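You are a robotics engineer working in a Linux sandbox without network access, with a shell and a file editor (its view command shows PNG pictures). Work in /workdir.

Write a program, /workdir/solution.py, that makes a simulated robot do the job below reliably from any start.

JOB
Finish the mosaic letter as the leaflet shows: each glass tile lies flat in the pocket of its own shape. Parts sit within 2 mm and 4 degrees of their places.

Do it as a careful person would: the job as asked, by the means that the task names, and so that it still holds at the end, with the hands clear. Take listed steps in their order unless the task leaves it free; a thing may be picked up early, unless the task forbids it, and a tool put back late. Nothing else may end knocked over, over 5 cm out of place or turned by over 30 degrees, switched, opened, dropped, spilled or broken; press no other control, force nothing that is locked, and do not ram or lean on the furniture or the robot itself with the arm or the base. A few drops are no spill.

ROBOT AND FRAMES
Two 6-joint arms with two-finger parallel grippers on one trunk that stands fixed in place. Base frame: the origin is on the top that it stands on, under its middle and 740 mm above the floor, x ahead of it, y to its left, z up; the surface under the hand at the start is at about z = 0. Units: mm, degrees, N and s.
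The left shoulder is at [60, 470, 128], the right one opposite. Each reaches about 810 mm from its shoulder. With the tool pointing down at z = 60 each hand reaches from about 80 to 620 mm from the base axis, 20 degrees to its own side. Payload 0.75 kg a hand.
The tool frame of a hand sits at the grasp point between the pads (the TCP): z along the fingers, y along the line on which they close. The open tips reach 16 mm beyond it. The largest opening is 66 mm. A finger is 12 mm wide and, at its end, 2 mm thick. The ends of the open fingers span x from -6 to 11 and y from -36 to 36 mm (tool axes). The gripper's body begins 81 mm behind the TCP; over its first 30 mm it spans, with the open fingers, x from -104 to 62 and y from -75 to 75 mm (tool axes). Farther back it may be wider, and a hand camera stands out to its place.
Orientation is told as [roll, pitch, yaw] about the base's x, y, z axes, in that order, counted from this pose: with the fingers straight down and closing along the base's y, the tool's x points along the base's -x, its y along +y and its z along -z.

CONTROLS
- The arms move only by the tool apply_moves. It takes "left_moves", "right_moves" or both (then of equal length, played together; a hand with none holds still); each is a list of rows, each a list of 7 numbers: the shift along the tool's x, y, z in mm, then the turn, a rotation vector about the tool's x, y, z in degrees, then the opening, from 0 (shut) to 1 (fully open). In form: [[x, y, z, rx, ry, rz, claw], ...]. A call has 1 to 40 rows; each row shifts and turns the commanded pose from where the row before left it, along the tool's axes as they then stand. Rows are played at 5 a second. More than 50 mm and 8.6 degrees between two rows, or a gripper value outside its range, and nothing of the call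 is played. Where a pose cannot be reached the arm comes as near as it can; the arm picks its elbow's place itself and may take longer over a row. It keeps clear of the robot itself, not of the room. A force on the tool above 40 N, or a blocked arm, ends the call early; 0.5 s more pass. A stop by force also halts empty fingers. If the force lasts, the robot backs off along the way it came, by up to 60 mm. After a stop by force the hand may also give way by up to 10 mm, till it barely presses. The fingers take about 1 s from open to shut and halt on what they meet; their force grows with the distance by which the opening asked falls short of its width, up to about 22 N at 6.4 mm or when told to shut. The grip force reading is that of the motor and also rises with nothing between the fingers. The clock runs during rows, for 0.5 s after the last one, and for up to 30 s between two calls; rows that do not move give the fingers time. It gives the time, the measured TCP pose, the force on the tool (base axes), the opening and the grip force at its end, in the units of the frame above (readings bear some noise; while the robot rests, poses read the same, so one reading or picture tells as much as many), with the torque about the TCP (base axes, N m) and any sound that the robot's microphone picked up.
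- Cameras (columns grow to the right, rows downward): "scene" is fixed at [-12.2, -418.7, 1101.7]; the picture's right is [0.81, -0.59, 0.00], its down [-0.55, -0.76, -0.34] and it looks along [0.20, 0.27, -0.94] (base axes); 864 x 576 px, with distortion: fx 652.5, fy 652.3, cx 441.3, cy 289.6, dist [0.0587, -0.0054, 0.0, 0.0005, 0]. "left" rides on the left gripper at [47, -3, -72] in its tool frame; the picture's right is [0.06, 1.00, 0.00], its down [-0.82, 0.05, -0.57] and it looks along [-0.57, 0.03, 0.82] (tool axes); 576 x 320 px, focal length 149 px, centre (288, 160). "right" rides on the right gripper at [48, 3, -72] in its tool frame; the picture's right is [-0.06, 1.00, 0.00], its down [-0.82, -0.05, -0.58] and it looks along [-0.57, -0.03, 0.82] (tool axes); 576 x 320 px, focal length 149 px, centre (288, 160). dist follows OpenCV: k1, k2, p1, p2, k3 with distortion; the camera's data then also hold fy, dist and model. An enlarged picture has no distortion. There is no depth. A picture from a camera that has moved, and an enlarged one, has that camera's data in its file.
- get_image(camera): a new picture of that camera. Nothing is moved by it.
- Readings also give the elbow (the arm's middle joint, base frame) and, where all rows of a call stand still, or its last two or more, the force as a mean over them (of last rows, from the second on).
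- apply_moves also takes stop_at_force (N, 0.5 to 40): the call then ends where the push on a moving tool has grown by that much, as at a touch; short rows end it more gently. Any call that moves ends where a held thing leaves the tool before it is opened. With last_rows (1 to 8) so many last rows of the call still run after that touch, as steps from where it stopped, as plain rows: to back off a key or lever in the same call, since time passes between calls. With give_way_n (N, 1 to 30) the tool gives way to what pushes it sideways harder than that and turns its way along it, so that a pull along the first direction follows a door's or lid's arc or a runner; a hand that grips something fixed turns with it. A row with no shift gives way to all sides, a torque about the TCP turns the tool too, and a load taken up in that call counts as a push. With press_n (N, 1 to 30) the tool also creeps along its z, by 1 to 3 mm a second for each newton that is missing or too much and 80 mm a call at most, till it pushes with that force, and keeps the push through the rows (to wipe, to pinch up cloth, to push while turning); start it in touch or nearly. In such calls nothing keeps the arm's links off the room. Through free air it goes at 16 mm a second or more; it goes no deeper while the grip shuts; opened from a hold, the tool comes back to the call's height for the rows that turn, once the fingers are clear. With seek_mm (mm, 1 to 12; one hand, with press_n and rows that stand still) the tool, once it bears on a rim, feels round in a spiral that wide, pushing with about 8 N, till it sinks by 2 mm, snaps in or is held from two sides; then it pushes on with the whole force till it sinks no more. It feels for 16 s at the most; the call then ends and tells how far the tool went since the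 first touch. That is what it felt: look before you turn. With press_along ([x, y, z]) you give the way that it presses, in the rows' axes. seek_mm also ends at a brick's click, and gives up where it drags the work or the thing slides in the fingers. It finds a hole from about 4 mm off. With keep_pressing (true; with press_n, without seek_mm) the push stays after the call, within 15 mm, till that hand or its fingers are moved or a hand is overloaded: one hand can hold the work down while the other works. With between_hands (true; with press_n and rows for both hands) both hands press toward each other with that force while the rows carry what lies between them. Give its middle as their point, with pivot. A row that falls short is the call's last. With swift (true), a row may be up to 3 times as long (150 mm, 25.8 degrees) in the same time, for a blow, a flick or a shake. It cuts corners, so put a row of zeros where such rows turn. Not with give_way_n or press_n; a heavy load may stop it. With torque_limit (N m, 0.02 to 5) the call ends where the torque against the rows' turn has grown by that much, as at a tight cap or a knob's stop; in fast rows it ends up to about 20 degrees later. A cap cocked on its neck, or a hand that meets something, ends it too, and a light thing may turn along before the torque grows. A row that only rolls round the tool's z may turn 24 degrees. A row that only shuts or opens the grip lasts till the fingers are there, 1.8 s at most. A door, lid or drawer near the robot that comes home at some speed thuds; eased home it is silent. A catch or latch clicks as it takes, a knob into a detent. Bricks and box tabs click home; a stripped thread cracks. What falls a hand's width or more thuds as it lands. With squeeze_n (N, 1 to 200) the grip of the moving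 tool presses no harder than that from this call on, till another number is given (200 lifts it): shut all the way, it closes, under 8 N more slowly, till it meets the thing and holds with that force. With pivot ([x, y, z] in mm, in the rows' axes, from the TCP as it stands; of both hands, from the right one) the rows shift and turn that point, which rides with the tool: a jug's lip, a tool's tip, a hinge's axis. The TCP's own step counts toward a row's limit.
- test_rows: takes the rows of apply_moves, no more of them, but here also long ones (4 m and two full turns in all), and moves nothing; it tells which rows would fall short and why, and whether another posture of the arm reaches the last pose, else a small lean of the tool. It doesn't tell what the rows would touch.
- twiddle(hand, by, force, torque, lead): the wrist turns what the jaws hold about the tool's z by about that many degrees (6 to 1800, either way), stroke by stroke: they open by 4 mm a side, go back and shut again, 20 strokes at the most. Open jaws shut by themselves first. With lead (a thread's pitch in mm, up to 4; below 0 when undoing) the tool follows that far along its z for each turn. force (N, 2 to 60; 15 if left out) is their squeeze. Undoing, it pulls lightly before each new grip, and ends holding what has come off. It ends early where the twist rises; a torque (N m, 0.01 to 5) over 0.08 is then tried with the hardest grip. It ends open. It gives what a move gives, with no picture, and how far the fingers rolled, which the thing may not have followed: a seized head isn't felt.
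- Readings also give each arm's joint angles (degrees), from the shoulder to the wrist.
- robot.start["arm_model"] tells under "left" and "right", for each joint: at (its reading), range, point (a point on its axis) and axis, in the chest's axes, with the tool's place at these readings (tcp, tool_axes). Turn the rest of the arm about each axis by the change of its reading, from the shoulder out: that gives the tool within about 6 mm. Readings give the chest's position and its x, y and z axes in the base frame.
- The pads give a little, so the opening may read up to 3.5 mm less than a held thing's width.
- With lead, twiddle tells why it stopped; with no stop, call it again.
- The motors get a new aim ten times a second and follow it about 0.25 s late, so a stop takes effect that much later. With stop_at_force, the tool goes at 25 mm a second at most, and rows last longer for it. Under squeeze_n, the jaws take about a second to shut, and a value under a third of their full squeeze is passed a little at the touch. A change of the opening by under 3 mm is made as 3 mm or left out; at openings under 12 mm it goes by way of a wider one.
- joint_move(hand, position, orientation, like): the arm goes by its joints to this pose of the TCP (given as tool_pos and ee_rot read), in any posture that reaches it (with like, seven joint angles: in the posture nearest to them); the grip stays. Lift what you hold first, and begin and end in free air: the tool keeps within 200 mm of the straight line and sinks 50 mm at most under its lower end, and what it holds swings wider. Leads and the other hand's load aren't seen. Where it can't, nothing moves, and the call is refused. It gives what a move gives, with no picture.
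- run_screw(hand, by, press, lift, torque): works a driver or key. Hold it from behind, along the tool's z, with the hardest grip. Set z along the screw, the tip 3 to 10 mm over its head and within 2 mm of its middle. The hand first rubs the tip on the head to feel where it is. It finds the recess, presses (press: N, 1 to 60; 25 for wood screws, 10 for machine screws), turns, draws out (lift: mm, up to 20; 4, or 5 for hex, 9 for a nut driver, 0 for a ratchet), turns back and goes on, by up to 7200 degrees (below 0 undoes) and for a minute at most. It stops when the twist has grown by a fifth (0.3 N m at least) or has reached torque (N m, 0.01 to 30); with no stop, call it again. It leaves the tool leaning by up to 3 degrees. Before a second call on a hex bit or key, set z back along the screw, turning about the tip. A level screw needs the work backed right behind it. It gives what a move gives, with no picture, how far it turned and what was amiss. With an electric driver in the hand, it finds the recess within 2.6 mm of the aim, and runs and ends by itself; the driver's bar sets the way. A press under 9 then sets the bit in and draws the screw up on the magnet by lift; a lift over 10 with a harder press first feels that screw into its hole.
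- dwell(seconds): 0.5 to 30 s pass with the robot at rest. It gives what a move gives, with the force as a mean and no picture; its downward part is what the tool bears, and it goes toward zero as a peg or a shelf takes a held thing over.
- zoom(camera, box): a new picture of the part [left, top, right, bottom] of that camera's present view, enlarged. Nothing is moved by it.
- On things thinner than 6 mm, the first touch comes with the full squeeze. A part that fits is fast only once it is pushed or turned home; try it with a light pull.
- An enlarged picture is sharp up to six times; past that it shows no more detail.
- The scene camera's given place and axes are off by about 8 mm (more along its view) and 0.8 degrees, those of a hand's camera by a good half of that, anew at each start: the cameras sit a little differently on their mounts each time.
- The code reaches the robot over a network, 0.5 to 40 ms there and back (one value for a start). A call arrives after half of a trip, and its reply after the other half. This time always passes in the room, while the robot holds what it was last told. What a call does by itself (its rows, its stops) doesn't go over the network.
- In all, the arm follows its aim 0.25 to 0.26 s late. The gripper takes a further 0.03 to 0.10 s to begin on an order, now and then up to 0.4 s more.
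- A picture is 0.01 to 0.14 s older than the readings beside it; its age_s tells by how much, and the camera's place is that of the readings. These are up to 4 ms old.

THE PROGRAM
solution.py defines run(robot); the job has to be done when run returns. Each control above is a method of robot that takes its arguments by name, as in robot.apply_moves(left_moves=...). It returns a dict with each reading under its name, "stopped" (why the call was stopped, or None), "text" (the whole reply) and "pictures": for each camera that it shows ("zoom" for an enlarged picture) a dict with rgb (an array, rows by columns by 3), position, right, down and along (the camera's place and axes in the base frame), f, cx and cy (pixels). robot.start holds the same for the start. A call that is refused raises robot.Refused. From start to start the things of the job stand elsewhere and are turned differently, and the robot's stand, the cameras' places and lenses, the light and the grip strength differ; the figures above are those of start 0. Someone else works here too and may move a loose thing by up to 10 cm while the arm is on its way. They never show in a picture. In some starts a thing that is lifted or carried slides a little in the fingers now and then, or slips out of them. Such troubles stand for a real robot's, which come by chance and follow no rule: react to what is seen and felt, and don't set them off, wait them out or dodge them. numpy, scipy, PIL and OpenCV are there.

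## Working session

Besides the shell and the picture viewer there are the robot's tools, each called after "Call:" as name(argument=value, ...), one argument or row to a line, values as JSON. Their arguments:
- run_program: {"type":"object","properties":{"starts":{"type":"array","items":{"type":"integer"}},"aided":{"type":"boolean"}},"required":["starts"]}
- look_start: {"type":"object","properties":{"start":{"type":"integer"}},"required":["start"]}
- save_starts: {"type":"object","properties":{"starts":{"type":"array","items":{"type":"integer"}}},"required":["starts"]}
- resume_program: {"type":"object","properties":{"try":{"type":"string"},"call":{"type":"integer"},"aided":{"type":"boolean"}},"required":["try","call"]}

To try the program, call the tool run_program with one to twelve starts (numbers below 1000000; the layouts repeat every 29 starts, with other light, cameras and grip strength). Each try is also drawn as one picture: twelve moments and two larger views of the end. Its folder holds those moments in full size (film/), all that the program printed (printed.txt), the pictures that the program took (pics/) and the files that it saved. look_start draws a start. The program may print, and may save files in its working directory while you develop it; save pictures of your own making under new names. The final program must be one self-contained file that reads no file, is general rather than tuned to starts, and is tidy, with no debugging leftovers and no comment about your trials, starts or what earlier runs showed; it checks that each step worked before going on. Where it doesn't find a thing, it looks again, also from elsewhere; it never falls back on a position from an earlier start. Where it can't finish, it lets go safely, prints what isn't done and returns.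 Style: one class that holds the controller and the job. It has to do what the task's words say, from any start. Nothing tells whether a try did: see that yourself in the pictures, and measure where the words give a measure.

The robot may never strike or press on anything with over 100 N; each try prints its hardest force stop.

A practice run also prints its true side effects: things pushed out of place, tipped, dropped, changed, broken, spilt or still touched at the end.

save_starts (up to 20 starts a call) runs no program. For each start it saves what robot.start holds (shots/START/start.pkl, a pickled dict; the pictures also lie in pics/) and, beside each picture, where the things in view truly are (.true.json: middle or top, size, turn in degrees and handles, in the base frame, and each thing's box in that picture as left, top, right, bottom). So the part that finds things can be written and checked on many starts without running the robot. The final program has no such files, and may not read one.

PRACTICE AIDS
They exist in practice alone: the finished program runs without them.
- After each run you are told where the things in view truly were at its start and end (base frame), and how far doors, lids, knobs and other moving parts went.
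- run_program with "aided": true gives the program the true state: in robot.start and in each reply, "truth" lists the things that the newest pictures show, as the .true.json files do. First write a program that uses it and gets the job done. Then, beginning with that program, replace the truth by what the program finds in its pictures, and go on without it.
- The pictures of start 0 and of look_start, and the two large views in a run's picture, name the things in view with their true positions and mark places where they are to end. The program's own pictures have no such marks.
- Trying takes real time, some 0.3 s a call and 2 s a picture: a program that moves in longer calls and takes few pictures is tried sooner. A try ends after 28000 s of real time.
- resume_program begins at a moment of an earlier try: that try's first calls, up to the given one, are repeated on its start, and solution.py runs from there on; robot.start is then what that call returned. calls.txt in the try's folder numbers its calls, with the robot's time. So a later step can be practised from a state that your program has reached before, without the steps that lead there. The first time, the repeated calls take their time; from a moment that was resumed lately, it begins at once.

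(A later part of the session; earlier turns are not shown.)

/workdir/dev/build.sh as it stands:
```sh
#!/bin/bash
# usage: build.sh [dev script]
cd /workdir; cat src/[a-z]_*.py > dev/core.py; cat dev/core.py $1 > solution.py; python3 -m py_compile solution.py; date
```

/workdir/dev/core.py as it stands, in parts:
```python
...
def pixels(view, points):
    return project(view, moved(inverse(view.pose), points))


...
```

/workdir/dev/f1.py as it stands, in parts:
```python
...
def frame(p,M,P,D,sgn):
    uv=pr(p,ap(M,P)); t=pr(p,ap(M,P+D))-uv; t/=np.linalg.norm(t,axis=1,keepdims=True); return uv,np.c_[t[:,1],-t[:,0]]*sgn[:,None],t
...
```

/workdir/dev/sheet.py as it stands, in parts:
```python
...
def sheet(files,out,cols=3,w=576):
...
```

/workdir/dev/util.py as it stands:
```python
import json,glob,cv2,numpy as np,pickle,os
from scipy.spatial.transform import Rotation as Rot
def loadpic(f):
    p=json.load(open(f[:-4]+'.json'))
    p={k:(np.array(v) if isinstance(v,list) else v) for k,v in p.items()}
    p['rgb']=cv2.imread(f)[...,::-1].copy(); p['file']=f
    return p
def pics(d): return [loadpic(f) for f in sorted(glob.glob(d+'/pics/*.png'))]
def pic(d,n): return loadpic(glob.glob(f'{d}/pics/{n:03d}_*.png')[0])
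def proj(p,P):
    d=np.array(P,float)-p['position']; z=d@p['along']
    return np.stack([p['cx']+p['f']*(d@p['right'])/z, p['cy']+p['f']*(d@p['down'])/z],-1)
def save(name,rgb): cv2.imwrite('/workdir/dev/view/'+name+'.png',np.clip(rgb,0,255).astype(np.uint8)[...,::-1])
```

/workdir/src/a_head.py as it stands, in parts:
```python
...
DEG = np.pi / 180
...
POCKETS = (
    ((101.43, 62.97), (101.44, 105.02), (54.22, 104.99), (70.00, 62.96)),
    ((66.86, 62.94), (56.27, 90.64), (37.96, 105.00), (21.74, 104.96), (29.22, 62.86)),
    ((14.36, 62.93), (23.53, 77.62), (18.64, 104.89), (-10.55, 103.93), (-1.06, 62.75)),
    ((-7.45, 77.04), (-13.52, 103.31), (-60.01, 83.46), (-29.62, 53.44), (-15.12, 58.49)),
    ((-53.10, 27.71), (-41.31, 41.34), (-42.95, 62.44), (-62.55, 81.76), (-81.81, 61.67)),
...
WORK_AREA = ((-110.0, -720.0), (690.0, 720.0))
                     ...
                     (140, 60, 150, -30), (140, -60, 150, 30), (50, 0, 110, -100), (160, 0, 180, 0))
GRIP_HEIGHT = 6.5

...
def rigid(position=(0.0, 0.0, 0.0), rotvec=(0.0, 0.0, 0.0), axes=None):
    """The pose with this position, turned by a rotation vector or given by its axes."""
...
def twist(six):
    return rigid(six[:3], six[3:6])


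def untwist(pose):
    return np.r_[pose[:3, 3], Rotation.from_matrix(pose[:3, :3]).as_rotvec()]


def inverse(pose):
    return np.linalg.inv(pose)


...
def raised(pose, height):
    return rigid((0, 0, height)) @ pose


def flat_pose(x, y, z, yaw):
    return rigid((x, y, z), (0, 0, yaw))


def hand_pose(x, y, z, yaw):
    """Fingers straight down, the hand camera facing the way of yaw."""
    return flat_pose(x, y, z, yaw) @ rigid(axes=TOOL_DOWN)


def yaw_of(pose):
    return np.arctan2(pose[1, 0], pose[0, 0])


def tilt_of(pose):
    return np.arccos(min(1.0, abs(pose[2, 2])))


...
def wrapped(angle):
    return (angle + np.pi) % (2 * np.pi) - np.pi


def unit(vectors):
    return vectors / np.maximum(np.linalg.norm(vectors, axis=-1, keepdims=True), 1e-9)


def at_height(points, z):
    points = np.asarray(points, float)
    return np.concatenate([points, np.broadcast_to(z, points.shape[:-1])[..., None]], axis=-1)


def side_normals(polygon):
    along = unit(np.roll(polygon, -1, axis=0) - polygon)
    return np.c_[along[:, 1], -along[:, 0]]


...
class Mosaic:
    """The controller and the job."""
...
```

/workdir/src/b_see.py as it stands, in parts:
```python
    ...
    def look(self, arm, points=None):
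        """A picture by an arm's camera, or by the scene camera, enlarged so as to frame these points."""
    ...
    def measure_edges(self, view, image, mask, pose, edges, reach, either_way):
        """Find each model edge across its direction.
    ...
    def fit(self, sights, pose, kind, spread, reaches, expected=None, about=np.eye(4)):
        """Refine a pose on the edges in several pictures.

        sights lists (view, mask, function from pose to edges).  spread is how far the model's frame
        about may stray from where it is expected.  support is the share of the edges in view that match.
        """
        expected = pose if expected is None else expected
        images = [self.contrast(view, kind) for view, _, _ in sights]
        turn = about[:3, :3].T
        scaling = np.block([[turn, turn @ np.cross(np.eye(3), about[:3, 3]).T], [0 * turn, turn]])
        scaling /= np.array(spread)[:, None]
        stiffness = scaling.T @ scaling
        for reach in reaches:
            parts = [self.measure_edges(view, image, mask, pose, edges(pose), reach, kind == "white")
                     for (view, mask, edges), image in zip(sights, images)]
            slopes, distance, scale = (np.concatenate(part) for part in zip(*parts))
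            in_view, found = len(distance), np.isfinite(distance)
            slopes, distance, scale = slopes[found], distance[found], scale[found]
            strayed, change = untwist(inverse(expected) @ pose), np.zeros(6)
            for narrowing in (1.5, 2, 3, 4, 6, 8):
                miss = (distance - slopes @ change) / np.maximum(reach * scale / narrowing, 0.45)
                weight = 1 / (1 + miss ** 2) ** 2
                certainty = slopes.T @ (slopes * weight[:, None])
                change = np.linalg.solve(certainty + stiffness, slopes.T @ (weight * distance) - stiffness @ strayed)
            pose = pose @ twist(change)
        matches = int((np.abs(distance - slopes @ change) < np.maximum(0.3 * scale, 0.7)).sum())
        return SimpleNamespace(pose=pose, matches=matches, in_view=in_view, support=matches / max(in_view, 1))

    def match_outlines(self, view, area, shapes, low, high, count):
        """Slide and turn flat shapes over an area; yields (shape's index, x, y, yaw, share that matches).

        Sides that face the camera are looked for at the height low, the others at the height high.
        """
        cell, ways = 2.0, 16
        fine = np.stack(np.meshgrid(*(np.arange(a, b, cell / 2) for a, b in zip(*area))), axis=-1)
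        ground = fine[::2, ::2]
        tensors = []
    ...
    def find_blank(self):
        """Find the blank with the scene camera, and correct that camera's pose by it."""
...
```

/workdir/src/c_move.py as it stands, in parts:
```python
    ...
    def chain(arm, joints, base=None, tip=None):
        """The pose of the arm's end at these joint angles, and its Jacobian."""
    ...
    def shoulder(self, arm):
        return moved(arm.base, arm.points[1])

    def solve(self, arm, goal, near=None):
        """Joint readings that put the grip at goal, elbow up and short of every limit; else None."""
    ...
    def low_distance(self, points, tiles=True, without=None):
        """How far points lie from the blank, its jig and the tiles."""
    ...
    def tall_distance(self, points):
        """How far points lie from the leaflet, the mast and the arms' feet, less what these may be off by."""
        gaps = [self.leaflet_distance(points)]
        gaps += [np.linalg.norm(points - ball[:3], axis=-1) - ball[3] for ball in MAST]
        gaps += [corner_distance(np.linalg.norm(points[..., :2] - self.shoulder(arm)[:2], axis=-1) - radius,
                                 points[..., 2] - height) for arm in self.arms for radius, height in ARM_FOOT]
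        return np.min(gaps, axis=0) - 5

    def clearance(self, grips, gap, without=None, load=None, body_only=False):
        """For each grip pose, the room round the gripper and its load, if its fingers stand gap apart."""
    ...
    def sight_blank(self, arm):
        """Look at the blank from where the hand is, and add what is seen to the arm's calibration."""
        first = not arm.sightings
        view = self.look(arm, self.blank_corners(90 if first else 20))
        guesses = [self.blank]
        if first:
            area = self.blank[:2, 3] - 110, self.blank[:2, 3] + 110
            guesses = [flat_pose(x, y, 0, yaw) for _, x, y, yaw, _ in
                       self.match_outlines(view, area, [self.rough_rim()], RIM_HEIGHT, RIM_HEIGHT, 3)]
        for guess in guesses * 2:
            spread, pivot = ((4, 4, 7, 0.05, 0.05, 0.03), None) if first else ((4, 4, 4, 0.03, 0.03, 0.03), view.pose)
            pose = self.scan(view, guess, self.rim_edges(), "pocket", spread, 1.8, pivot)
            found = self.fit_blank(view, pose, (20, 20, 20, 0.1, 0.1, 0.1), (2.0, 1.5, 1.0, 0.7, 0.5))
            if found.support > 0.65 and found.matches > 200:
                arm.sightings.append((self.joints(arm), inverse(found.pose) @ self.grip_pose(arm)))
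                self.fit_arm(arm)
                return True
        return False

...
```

View /workdir/dev/view/s.png

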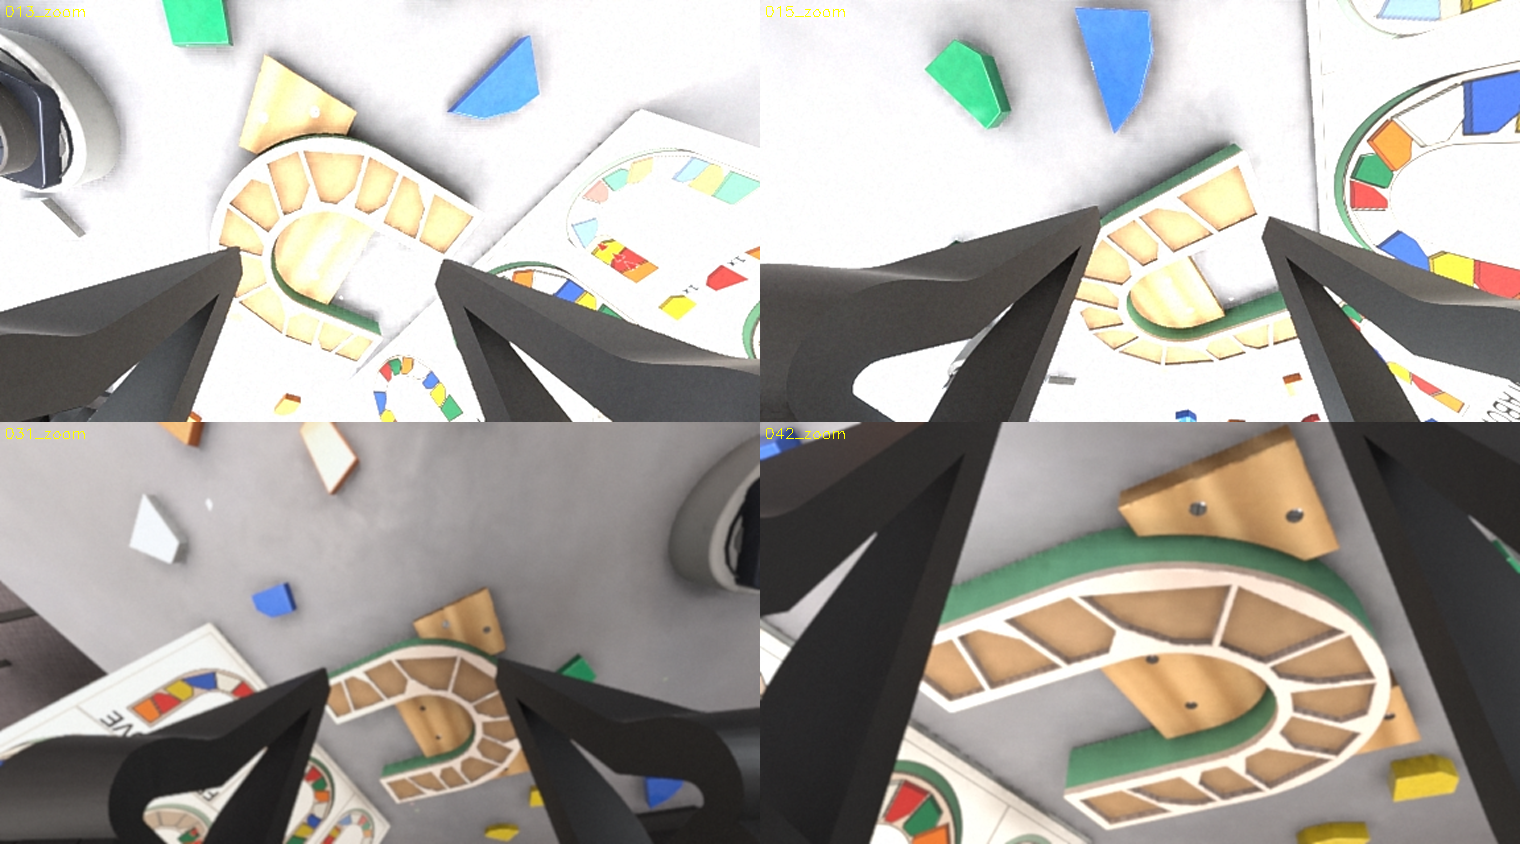

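```bash
cd /workdir/dev; python3 - <<'E'
from util import *; from sheet import sheet
o=[]
for s in range(32):
    for h in('left','right','scene'):
        im=cv2.imread(f'../shots/{s}/pics/000_{h}.png'); g=im.min(2)
        o.append(((g>=250).mean(),s,h,np.percentile(im.mean(2),70)))
o.sort(reverse=True); print([(round(a,2),s,h[0]) for a,s,h,p in o[:14]])
o2=sorted([x for x in o if x[2]!='scene'],key=lambda x:x[3]); print([(round(p),s,h[0]) for a,s,h,p in o2[:8]], [round(x[3]) for x in o2[::6]])
sheet([f'../shots/{s}/pics/000_{h}.png' for a,s,h,p in o[:6]+o2[:3]],'view/s.png',3,500)
E
```

```text
[(np.float64(0.29), 1, 'l'), (np.float64(0.09), 1, 's'), (np.float64(0.08), 4, 'l'), (np.float64(0.07), 21, 'r'), (np.float64(0.05), 10, 'r'), (np.float64(0.05), 21, 'l'), (np.float64(0.04), 24, 'l'), (np.float64(0.04), 21, 's'), (np.float64(0.04), 3, 'r'), (np.float64(0.03), 22, 's'), (np.float64(0.03), 12, 'l'), (np.float64(0.03), 25, 'r'), (np.float64(0.03), 27, 'l'), (np.float64(0.03), 29, 'r')]
[(116, 27, 'l'), (126, 19, 'l'), (129, 17, 'r'), (130, 17, 'l'), (132, 27, 'r'), (133, 13, 'l'), (134, 10, 'l'), (134, 6, 'r')] [116, 134, 139, 144, 150, 156, 158, 163, 170, 177, 184]
```

View /workdir/dev/view/s.png

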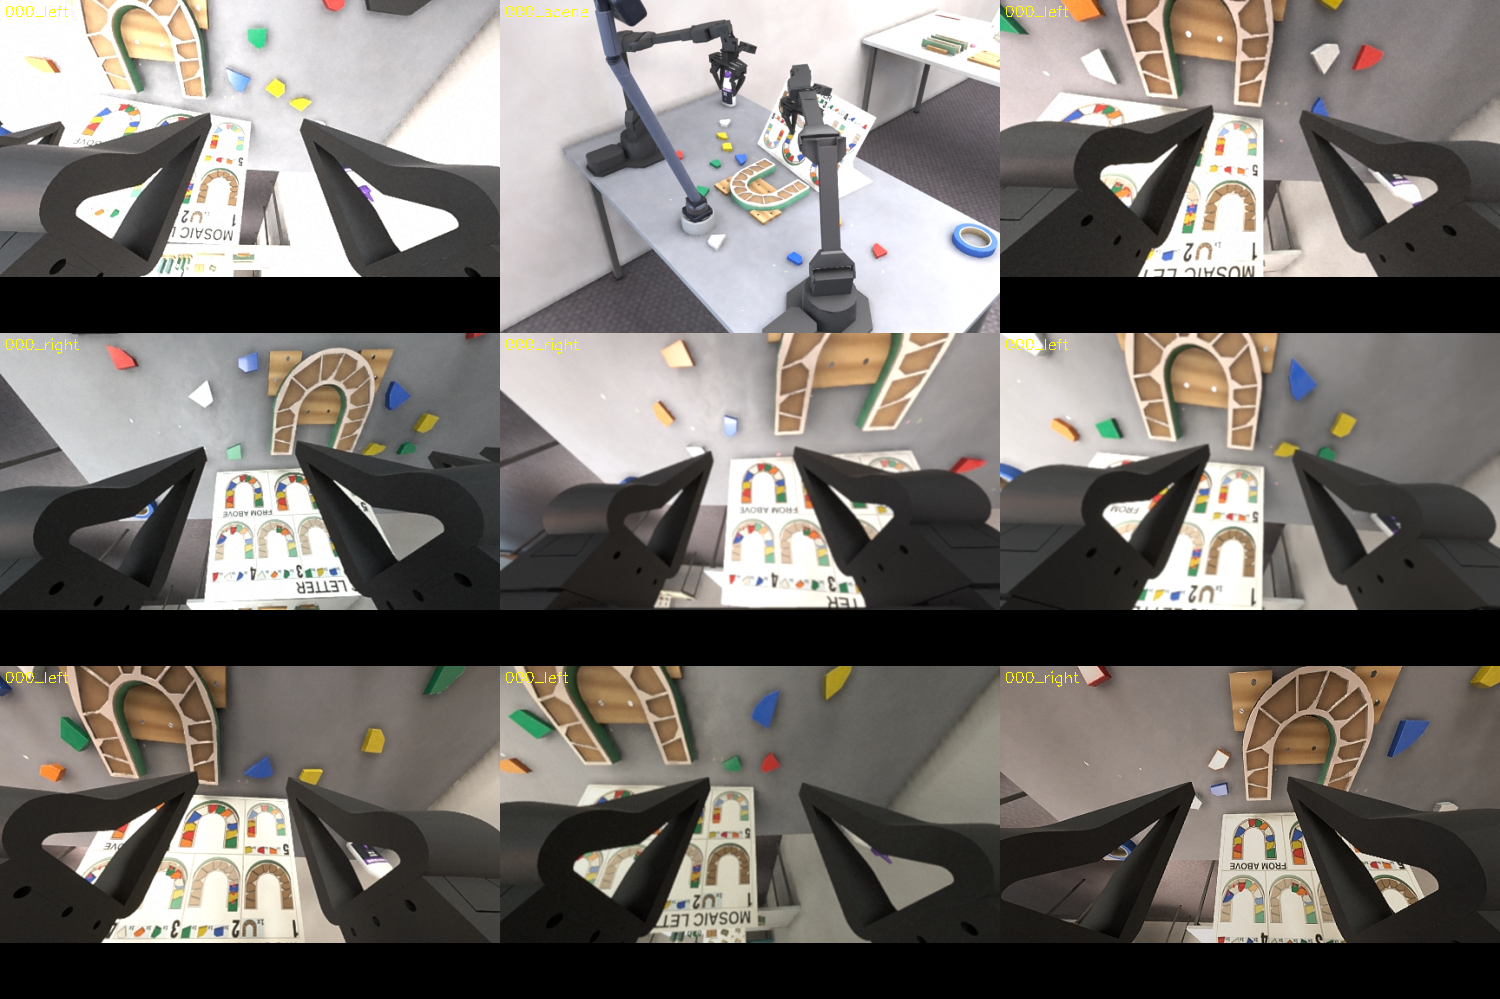

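```bash
cd /workdir && python3 - <<'E'
p='src/b_see.py'; s=open(p).read()
old=s[s.index("        turn = about[:3, :3].T"):s.index("    def match_outlines")]
new='''        turn, scaling = about[:3, :3].T, np.eye(7)
        scaling[:6, :6] = np.block([[turn, turn @ np.cross(np.eye(3), about[:3, 3]).T], [0 * turn, turn]])
        # A seventh unknown takes up the pixels by which glare widens the pale rim.
        scaling /= np.r_[spread, 1.0 if kind == "pocket" else 0.001][:, None]
        stiffness = scaling.T @ scaling
        for reach in reaches:
            parts = [self.measure_edges(view, image, mask, pose, edges(pose), reach, kind == "white")
                     for (view, mask, edges), image in zip(sights, images)]
            slopes, distance, scale = (np.concatenate(part) for part in zip(*parts))
            in_view, found = len(distance), np.isfinite(distance)
            slopes, distance, scale = np.c_[slopes[found], np.ones(found.sum())], distance[found], scale[found]
            strayed, change = np.r_[untwist(inverse(expected) @ pose), 0], np.zeros(7)
            for narrowing in (1.5, 2, 3, 4, 6, 8):
                miss = (distance - slopes @ change) / np.maximum(reach * scale / narrowing, 0.45)
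                weight = 1 / (1 + miss ** 2) ** 2
                change = np.linalg.solve(slopes.T @ (slopes * weight[:, None]) + stiffness,
                                         slopes.T @ (weight * distance) - stiffness @ strayed)
            pose = pose @ twist(change)
        matches = int((np.abs(distance - slopes @ change) < np.maximum(0.3 * scale, 0.7)).sum())
        return SimpleNamespace(pose=pose, matches=matches, in_view=in_view, support=matches / max(in_view, 1))

'''
s=s.replace(old,new)
open(p,'w').write(s)
p='src/c_move.py'; s=open(p).read()
s=s.replace("found.support > 0.65 and found.matches > 200","found.support > 0.6 and found.matches > 200")
open(p,'w').write(s)
E
cat > src/d_plan.py <<'E'
    # ---------------------------------------------------------------- planning

    def grasps(self, k):
        """Ways to hold a tile by two opposite sides; pose is the grip's in the tile's frame."""
        shape, normals = self.shapes[k], side_normals(self.shapes[k])
        grasps = []
        for sides in map(list, itertools.permutations(range(len(shape)), 2)):
            skew = np.arccos(np.clip(-normals[sides[0]] @ normals[sides[1]], -1, 1))
            across = unit(normals[sides[0]] - normals[sides[1]])
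            along = np.array([across[1], -across[0]])
            spans = np.sort([shape[sides] @ along, np.roll(shape, -1, axis=0)[sides] @ along], axis=0)
            low, high = spans[0].max(), spans[1].min()
            if skew > 20 * DEG or high - low < 6:
                continue
            margin = min(6.0, (high - low) / 2)
            spot = np.clip(0, low + margin, high - margin) * along
            faces = (normals[sides] * (shape[sides] - spot)).sum(axis=1) / (normals[sides] @ across)
            width = faces[0] - faces[1]
            for lean in np.radians([0, -12, 12, -24, 24, -36, 36, -48, 48]) if width < 57 else ():
                pose = hand_pose(*(spot + faces.mean() * across), GRIP_HEIGHT + 3 * abs(np.sin(lean)),
                                 np.arctan2(along[1], along[0])) @ rigid(rotvec=(0, lean, 0))
                cost = (lean / (14 * DEG)) ** 2 + (skew / (9 * DEG)) ** 2 + 0.05 * np.linalg.norm(spot)
                grasps.append(SimpleNamespace(pose=pose, width=width, cost=cost))
        return sorted(grasps, key=lambda grasp: grasp.cost)

    def strain(self, arm, grip, hover):
        """A cost for holding the grip at this pose and above it; infinite out of reach."""
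        joints = self.solve(arm, grip)
        if joints is None or self.solve(arm, raised(grip, hover), joints) is None:
            return np.inf
        return max(0.0, 50 - joints[2] / DEG) / 15 + max(0.0, abs(joints[5]) / DEG - 160) / 4

    def table_cost(self, arm, k, pose, grasp):
        """A cost for taking a tile from this pose, or leaving it there; infinite if that cannot be done."""
        grip = pose @ grasp.pose
        cost = grasp.cost + self.strain(arm, grip, HOVER)
        if cost == np.inf:
            return cost
        room = self.clearance(np.array([grip, raised(grip, HOVER)]), grasp.width + 7, without=k).min()
        return cost + max(0.0, 9 - room) / 3 if room > 0.5 else np.inf

    def laying_costs(self, k):
        """The arms and grasps that can lay a tile, as (cost, arm, grasp)."""
        seat = self.blank @ self.seats[k]
        onward = unit((self.seats[min(k + 1, len(POCKETS) - 1)] - self.seats[max(k - 1, 0)])[:3, 3])
        options = []
        for arm, grasp in itertools.product(self.arms, self.grasps(k)):
            grip = seat @ grasp.pose
            cost = grasp.cost + self.strain(arm, grip, HOVER) + 0.7 * (1 - grasp.pose[:3, 0] @ onward)
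            if cost < 9 and self.clearance(raised(grip, 2)[None], grasp.width + 5, without=k)[0] > 0.8:
                options.append((cost, arm, grasp))
        return sorted(options, key=lambda option: option[0])

    def allowed(self, arm, grip):
        """Whether the robot, which keeps clear of itself, would let the arm come down to this pose."""
        joints = self.solve(arm, grip)
        above = self.solve(arm, raised(grip, HOVER), joints)
        if self.tall_distance(grip[None, :3, 3])[0] > 190:
            return True
        rows, last = [], self.chain(arm, arm.aim)[0]
        for aim in (*np.linspace(self.joints(arm), above, 12)[1:], joints, joints + arm.lead[0]):
            pose = self.chain(arm, aim)[0]
            step, last = untwist(inverse(last) @ pose), pose
            rows.append([*step[:3].tolist(), *np.degrees(step[3:]).tolist(), 1.0])
        return "every row is in reach" in self.robot.test_rows(**{arm.name + "_moves": rows})["text"]

    def free_spots(self, k):
        """Flat poses on the table with room for a tile and for fingers round it, the better ones first."""
        (x0, y0), (x1, y1) = WORK_AREA
        spots = at_height(list(itertools.product(np.arange(40, x1 - 100, 15), np.arange(y0 + 150, y1 - 150, 15))), 3)
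        room = np.minimum(self.low_distance(spots, without=k), self.tall_distance(spots) - 25)
        room -= np.linalg.norm(self.shapes[k], axis=1).max()
        detour = sum(np.linalg.norm(spots - pose[:3, 3], axis=1) for pose in (self.loose[k], self.blank @ self.seats[k]))
        costs = detour / 250 + np.maximum(22 - room, 0) / 6
        return [(costs[i], spots[i, :2]) for i in np.argsort(costs) if room[i] > 4]

    def relay(self, k, arm, grasp, laying):
        """The best pose to set a tile down in, so that it can be taken for laying; else None."""
        options = []
        for spot_cost, spot in self.free_spots(k):
            reach = {other.name: np.linalg.norm(spot - self.shoulder(other)[:2]) for other in self.arms}
            takers = [option for option in laying if reach[option[1].name] < 585][:2]
            if reach[arm.name] > 640 or not takers:
                continue
            for yaw in np.arange(12) * 30 * DEG:
                pose = flat_pose(*spot, 0, yaw_of(self.loose[k]) + yaw)
                cost = spot_cost + abs(wrapped(yaw)) / 5 + self.table_cost(arm, k, pose, grasp)
                for laying_cost, taker, hold in takers if cost < np.inf else ():
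                    total = cost + laying_cost + self.table_cost(taker, k, pose, hold)
                    options += [(total, pose, taker, hold)] if total < np.inf else []
            if len(options) > 250:
                break
        for _, pose, taker, hold in sorted(options, key=lambda option: option[0])[:12]:
            if self.allowed(arm, pose @ grasp.pose) and self.allowed(taker, pose @ hold.pose):
                return pose
        return None

    def plan(self, k):
        """How to go on with a tile: an arm, its grasp and where to set the tile down (None: in its pocket)."""
        laying = self.laying_costs(k)
        direct = [(cost + self.table_cost(arm, k, self.loose[k], grasp), arm, grasp) for cost, arm, grasp in laying]
        direct.sort(key=lambda option: option[0])
        for cost, arm, grasp in direct:
            if cost < 9 and self.allowed(arm, self.loose[k] @ grasp.pose):
                return arm, grasp, None
        taking = [(self.table_cost(arm, k, self.loose[k], grasp), arm, grasp)
                  for arm in self.arms for grasp in self.grasps(k)]
        for cost, arm, grasp in sorted(taking, key=lambda option: option[0]):
            if cost < np.inf and self.allowed(arm, self.loose[k] @ grasp.pose):
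                spot = self.relay(k, arm, grasp, laying)
                if spot is not None:
                    return arm, grasp, spot
        return None

E
sed -i 's/^GRIP_HEIGHT = 6.5/GRIP_HEIGHT, HOVER = 6.5, 26.0/' src/a_head.py
bash dev/build.sh; cd dev; cat > p1.py <<'E'
from util import *; from core import *
import time,sys,re
class Fake:
    def test_rows(self,**k): return {'text':'every row is in reach'}
def setup(s):
    r=Fake(); r.start=pickle.load(open(f'../shots/{s}/start.pkl','rb')); m=Mosaic(r)
    for a in m.arms: a.aim=m.joints(a)
    T=[];
    for c in('scene','left','right'):
        for t in json.load(open(f'../shots/{s}/pics/000_{c}.true.json'))['things']:
            if not any(t['centre']==u['centre'] for u in T): T.append(t)
    B=[t for t in T if t['name'].startswith('mosaic')][0]; L=[t for t in T if t['name']=='leaflet'][0]
    m.blank=flat_pose(*B['centre'][:2],0,0); m.leaflet=flat_pose(*L['centre'][:2],0,(L['yaw']+90)*DEG)@rigid((-96.5,0,0))
    sizes=np.array([np.ptp(sh,axis=0)[::-1] for sh in m.shapes])
    for t in T:
        if t['name']=='glass tile':
            d=np.linalg.norm(sizes-t['size'][:2],axis=1)
            for k in m.loose: d[k]+=1.5
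            k=int(d.argmin()); sh=m.shapes[k]
            m.loose[k]=flat_pose(*t['centre'][:2],0,(t['yaw']+90)*DEG)@rigid((*-(sh.min(0)+sh.max(0))/2,0))
    return m
if __name__=='__main__':
  for s in map(int,sys.argv[1:]):
    m=setup(s); out=[]; t0=time.time()
    for k in range(12):
        o='%d'%k
        for it in range(3):
            if k not in m.loose: o+='?'; break
            p=m.plan(k)
            if p is None: o+='!!!(%.0f,%.0f)'%tuple(m.loose[k][:2,3]); break
            arm,g,spot=p; lean=round(tilt_of(g.pose)/DEG); o+=arm.name[0].upper()+('~%d'%lean if lean else '')
            if spot is None: break
            m.loose[k]=spot; o+='>'
        m.loose.pop(k,None); m.laid.add(k); out.append(o)
    print(s,m.blank[:2,3],*out,'%.0fs'%(time.time()-t0),flush=True)
E
python3 -c "
from p1 import *
m=setup(0)
for k in range(12): print(k,np.ptp(m.shapes[k],axis=0)[::-1].round(1),[(round(g.width),round(g.cost,1),round(wrapped(yaw_of(g.pose)+np.pi)/DEG)) for g in m.grasps(k) if tilt_of(g.pose)<.01][::2])
"; (python3 p1.py $(seq 0 14) > /tmp/a.txt & python3 p1.py $(seq 15 28) > /tmp/b.txt; wait); cat /tmp/a.txt /tmp/b.txt
```

```text
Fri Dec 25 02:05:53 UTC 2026
0 [40.7 45.5] [(41, np.float64(0.0), 0)]
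1 [40.7 43.3] [(41, np.float64(0.4), 0), (31, np.float64(1.5), -75)]
2 [40.7 32.5] [(40, np.float64(0.0), 1), (26, np.float64(0.1), -78)]
3 [48.1 50.6] [(39, np.float64(0.2), 21)]
4 [52.  38.8] [(42, np.float64(0.3), -132), (28, np.float64(0.4), -47)]
5 [39.8 43.9] [(39, np.float64(0.7), 72)]
6 [37.8 42.3] [(40, np.float64(0.5), -85)]
7 [55.5 54.4] [(37, np.float64(0.0), -57)]
8 [55.9 59.8] [(38, np.float64(1.2), -24)]
9 [41.5 40.6] [(41, np.float64(0.0), -1), (34, np.float64(0.0), -78)]
10 [40.6 41.7] [(41, np.float64(0.2), 0)]
11 [40.7 33.8] [(41, np.float64(0.0), 0), (28, np.float64(3.2), -98)]
0 [ 302. -110.] 0R 1L 2L 3L 4R 5L 6R~12 7R 8L>R 9R~12 10L>R 11R 4s
1 [252. -10.] 0L 1L 2R 3L 4R 5L 6R 7R~12 8L 9L~24 10L~24 11? 1s
2 [302.  90.] 0R>L 1L 2R>L 3L 4R~24 5L 6R 7R 8L 9L 10L 11R 4s
3 [302.  90.] 0R>L 1L 2L 3L 4R~24 5L 6R 7R 8L 9L 10L 11L 2s
4 [302. -10.] 0R>R>R> 1L 2L 3L 4R 5L 6R 7R 8L~12 9L~24 10L>L>L> 11R 11s
5 [252.  40.] 0R>L 1L 2R>L 3L 4R 5L 6R 7R 8L 9L 10L 11R 4s
6 [302. -10.] 0R>R>R> 1L 2R~12 3L 4R 5L 6R 7R~12 8L~12 9L>L~24 10L>L>L> 11R 13s
7 [302.  90.] 0L~24 1L 2R>L 3L 4R~24 5L 6R 7R 8L 9L 10L 11R 3s
8 [302. 140.] 0R>L 1L 2R>L 3L 4R>R>L 5L 6R~12 7R~12 8L 9L 10L 11R~24 7s
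9 [302. -10.] 0R>R>R> 1L 2R~12 3L 4R 5L 6R 7R 8L~12 9L~24 10L>R~24 11R~12 7s
10 [302.  90.] 0R>L 1L 2R>L 3L 4R~24 5L 6R 7R 8L 9L 10L 11R 4s
11 [252. -60.] 0R 1L 2R 3L 4R 5L 6R 7R 8L~24 9L>R 10L>R 11R 4s
12 [302. -10.] 0R>R>R> 1L~12 2R~12 3L 4R 5L 6R 7R 8L~12 9L~24 10R~24 11R 5s
13 [302.  90.] 0R>L 1L 2R>L 3L 4R~24 5L 6R 7R 8L 9L 10L 11R 4s
14 [302. 140.] 0R>L 1L 2L~12 3L 4R>L 5L 6R~12 7R~12 8L 9L 10L 11L 4s
15 [302.  40.] 0R>L 1L 2R>L 3L 4R~12 5L 6R 7R 8L 9L~12>L 10L~12 11R 5s
16 [ 302. -110.] 0R 1L 2R 3L 4R 5R 6? 7R 8R 9L>R 10L>R 11R 4s
17 [302.  90.] 0R>L 1L 2R>L 3L 4L~12 5L 6R 7R 8L 9L 10L 11R 3s
18 [252. 140.] 0L 1L 2R>L 3L 4R>L 5L 6R~12 7R~12 8L 9L 10L 11L 4s
19 [302. -10.] 0R>R>R> 1L 2R~12 3L 4R 5L 6R 7R 8L~12 9L>L~24 10L>R 11R 9s
20 [302.  90.] 0R>L 1L 2R>L 3L 4R~24 5L 6R 7R 8L 9L 10? 11R 4s
21 [302. -10.] 0R>R>R> 1L 2R~12 3L 4R 5L 6R 7R 8L~12 9L~24 10L>L>L> 11R 11s
22 [302. -10.] 0R>R>R> 1L 2R~12 3L 4R 5L 6R 7R 8L~12 9L~24 10L>R 11R 7s
23 [302.  90.] 0R>L 1L 2R>L 3L 4R~12>L~12 5L 6R 7R 8L 9L 10L 11R 6s
24 [252. -10.] 0R~24 1L 2R 3L 4R 5L 6R 7R~12 8L~12 9L~24 10L~24 11R 2s
25 [ 302. -110.] 0!!!(144,-362) 1L 2R 3L 4R 5R~12 6R 7R 8L>R 9R~24 10L>R 11R 4s
26 [302. -10.] 0R>R>R> 1L 2R~12 3L 4R 5L 6R 7R~24 8L~12 9L~24 10R 11R 5s
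27 [302. -10.] 0R>R>R> 1L 2R~12 3L 4R 5!!!(191,469) 6R~12 7R 8L~12 9L>L~24 10R~12 11R 7s
28 [302.  40.] 0R>L 1L 2R~12>L 3L 4L 5L 6R 7R 8L 9L 10L~12 11R 4s
```

```bash
cd /workdir/dev; cat > r2.py <<'E'
from util import *; from core import *; from sheet import sheet
s=10
class Fake:
    def __init__(self,s):
        self.start=pickle.load(open(f'../shots/{s}/start.pkl','rb')); self.p=pics(f'../runs/011_start{s}')[3:]
    def zoom(self,camera,box): return {'pictures':{'zoom':self.p.pop(0)}}
m=Mosaic(Fake(s)); m.find_blank(); m.robot.p=m.robot.p[-6:]
m.scene.pose=flat_pose(302,90,0,0)@inverse(m.blank)@m.scene.pose
ims=[]
for i in range(3):
    v=m.look(None); im=np.clip((v.image/255)**.6*255,0,255).astype(np.uint8)[...,::-1].copy()
    a=np.linspace(0,2*np.pi,60)
    for y in(470,-470):
        for r,z in((105,0),(100,8),(68,12),(68,72),(50,150)):
            for p in pixels(v,np.c_[60+r*np.cos(a),y+r*np.sin(a),0*a+z]): cv2.circle(im,tuple(int(x) for x in p),1,(0,255,255),-1)
    ims.append(im)
sheet([ims[0],ims[2]],'view/s.png',2,800)
E
python3 r2.py; python3 - <<'E'
from p1 import *
m=setup(4); k=0
L=m.laying_costs(0); print([(round(c,1),a.name,round(tilt_of(g.pose)/DEG)) for c,a,g in L])
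p=m.plan(0); print(p[0].name,p[2][:2,3]); m.loose[0]=p[2]
print([(round(c,1),round(m.table_cost(a,0,p[2],g),1)) for c,a,g in L])
for s,k in((25,0),(27,5)):
    m=setup(s); arm=m.arms[s==25]
    for g in m.grasps(k):
        grip=m.loose[k]@g.pose; q=m.solve(arm,grip)
        print(s,round(tilt_of(g.pose)/DEG),round(yaw_of(grip)/DEG),None if q is None else np.degrees(q).round(),m.clearance(np.array([grip,raised(grip,26)]),g.width+7,without=k).round())
E
```

```text
[(np.float64(0.0), 'left', 0), (np.float64(0.8), 'left', 12), (np.float64(0.8), 'left', 12), (np.float64(1.4), 'left', 0), (np.float64(2.1), 'left', 12), (np.float64(2.1), 'left', 12), (np.float64(3.0), 'left', 24), (np.float64(4.3), 'left', 24), (np.float64(4.5), 'left', 24), (np.float64(6.7), 'left', 36), (np.float64(7.3), 'right', 36), (np.float64(7.9), 'left', 36), (np.float64(8.4), 'right', 36)]
right [ 325. -285.]
[(np.float64(0.0), np.float64(inf)), (np.float64(0.8), np.float64(inf)), (np.float64(0.8), np.float64(inf)), (np.float64(1.4), np.float64(inf)), (np.float64(2.1), np.float64(inf)), (np.float64(2.1), np.float64(inf)), (np.float64(3.0), np.float64(inf)), (np.float64(4.3), np.float64(inf)), (np.float64(4.5), np.float64(inf)), (np.float64(6.7), np.float64(inf)), (np.float64(7.3), np.float64(6.6)), (np.float64(7.9), np.float64(inf)), (np.float64(8.4), np.float64(6.6))]
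25 0 -50 [ 53. -28. 159.  -0.  48. -77.] [-15. -15.]
25 0 130 [ 51. -28. 159.   0.  49. 100.] [-17. -17.]
25 12 -50 [  35.  -28.  160.   16.   50. -106.] [-21. -21.]
25 12 -50 [ 70. -22. 157. -13.  52. -52.] [-4. -4.]
25 12 130 [ 68. -23. 157. -13.  52. 126.] [-7. -7.]
25 12 130 [ 32. -27. 160.  16.  50.  71.] [-21. -21.]
25 24 -50 [  17.  -22.  159.   27.   55. -131.] [-20. -20.]
25 24 -50 [ 82. -14. 154. -21.  58. -34.] [-1. 10.]
25 24 130 [ 80. -15. 154. -21.  59. 144.] [-1.  6.]
25 24 130 [ 15. -20. 159.  27.  55.  47.] [-19. -19.]
25 36 -50 [   5.  -12.  158.   33.   61. -149.] [-14. -14.]
25 36 -50 [ 90.  -3. 150. -25.  65. -23.] [-0. 10.]
25 36 130 [ 89.  -5. 150. -25.  65. 156.] [-1. 10.]
25 36 130 [  3. -10. 157.  33.  61.  30.] [-12. -12.]
25 48 -50 [  -4.    0.  155.   36.   67. -161.] [-7. -5.]
25 48 -50 [ 95.   7. 146. -27.  71. -16.] [0. 9.]
25 48 130 [ 94.   6. 146. -27.  72. 163.] [-0.  9.]
25 48 130 [ -5.   2. 154.  35.  66.  18.] [-9. -3.]
27 0 -83 [ -1. -29. 160.   0.  49.  96.] [-23. -23.]
27 0 97 [  2. -29. 160.  -0.  49. -81.] [-22. -22.]
27 12 -83 [ 17. -25. 159. -14.  52. 123.] [-15. -15.]
27 12 -83 [-20. -27. 160.  15.  51.  67.] [-24. -24.]
27 12 97 [ -17.  -28.  160.   15.   51. -110.] [-24. -24.]
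27 12 97 [ 20. -24. 158. -14.  52. -54.] [-13. -13.]
27 24 -83 [ 31. -17. 156. -22.  58. 142.] [-5. -4.]
27 24 -83 [-36. -20. 159.  26.  56.  44.] [-18. -18.]
27 24 97 [ -34.  -21.  159.   26.   56. -134.] [-20. -20.]
27 24 97 [ 33. -15. 155. -22.  58. -36.] [-5. -0.]
27 36 -83 [ 40.  -7. 152. -26.  65. 155.] [-5.  7.]
27 36 -83 [-47.  -9. 157.  31.  62.  28.] [-10.  -9.]
27 36 97 [ -46.  -11.  157.   31.   62. -151.] [-12. -12.]
27 36 97 [ 41.  -5. 152. -26.  64. -24.] [-5.  7.]
27 48 -83 [ 46.   4. 148. -28.  71. 163.] [-5.  7.]
27 48 -83 [-54.   3. 153.  33.  67.  17.] [-10.   1.]
27 48 97 [ -54.    1.  154.   33.   68. -162.] [-10.  -2.]
27 48 97 [ 47.   6. 148. -28.  70. -16.] [-5.  7.]
```

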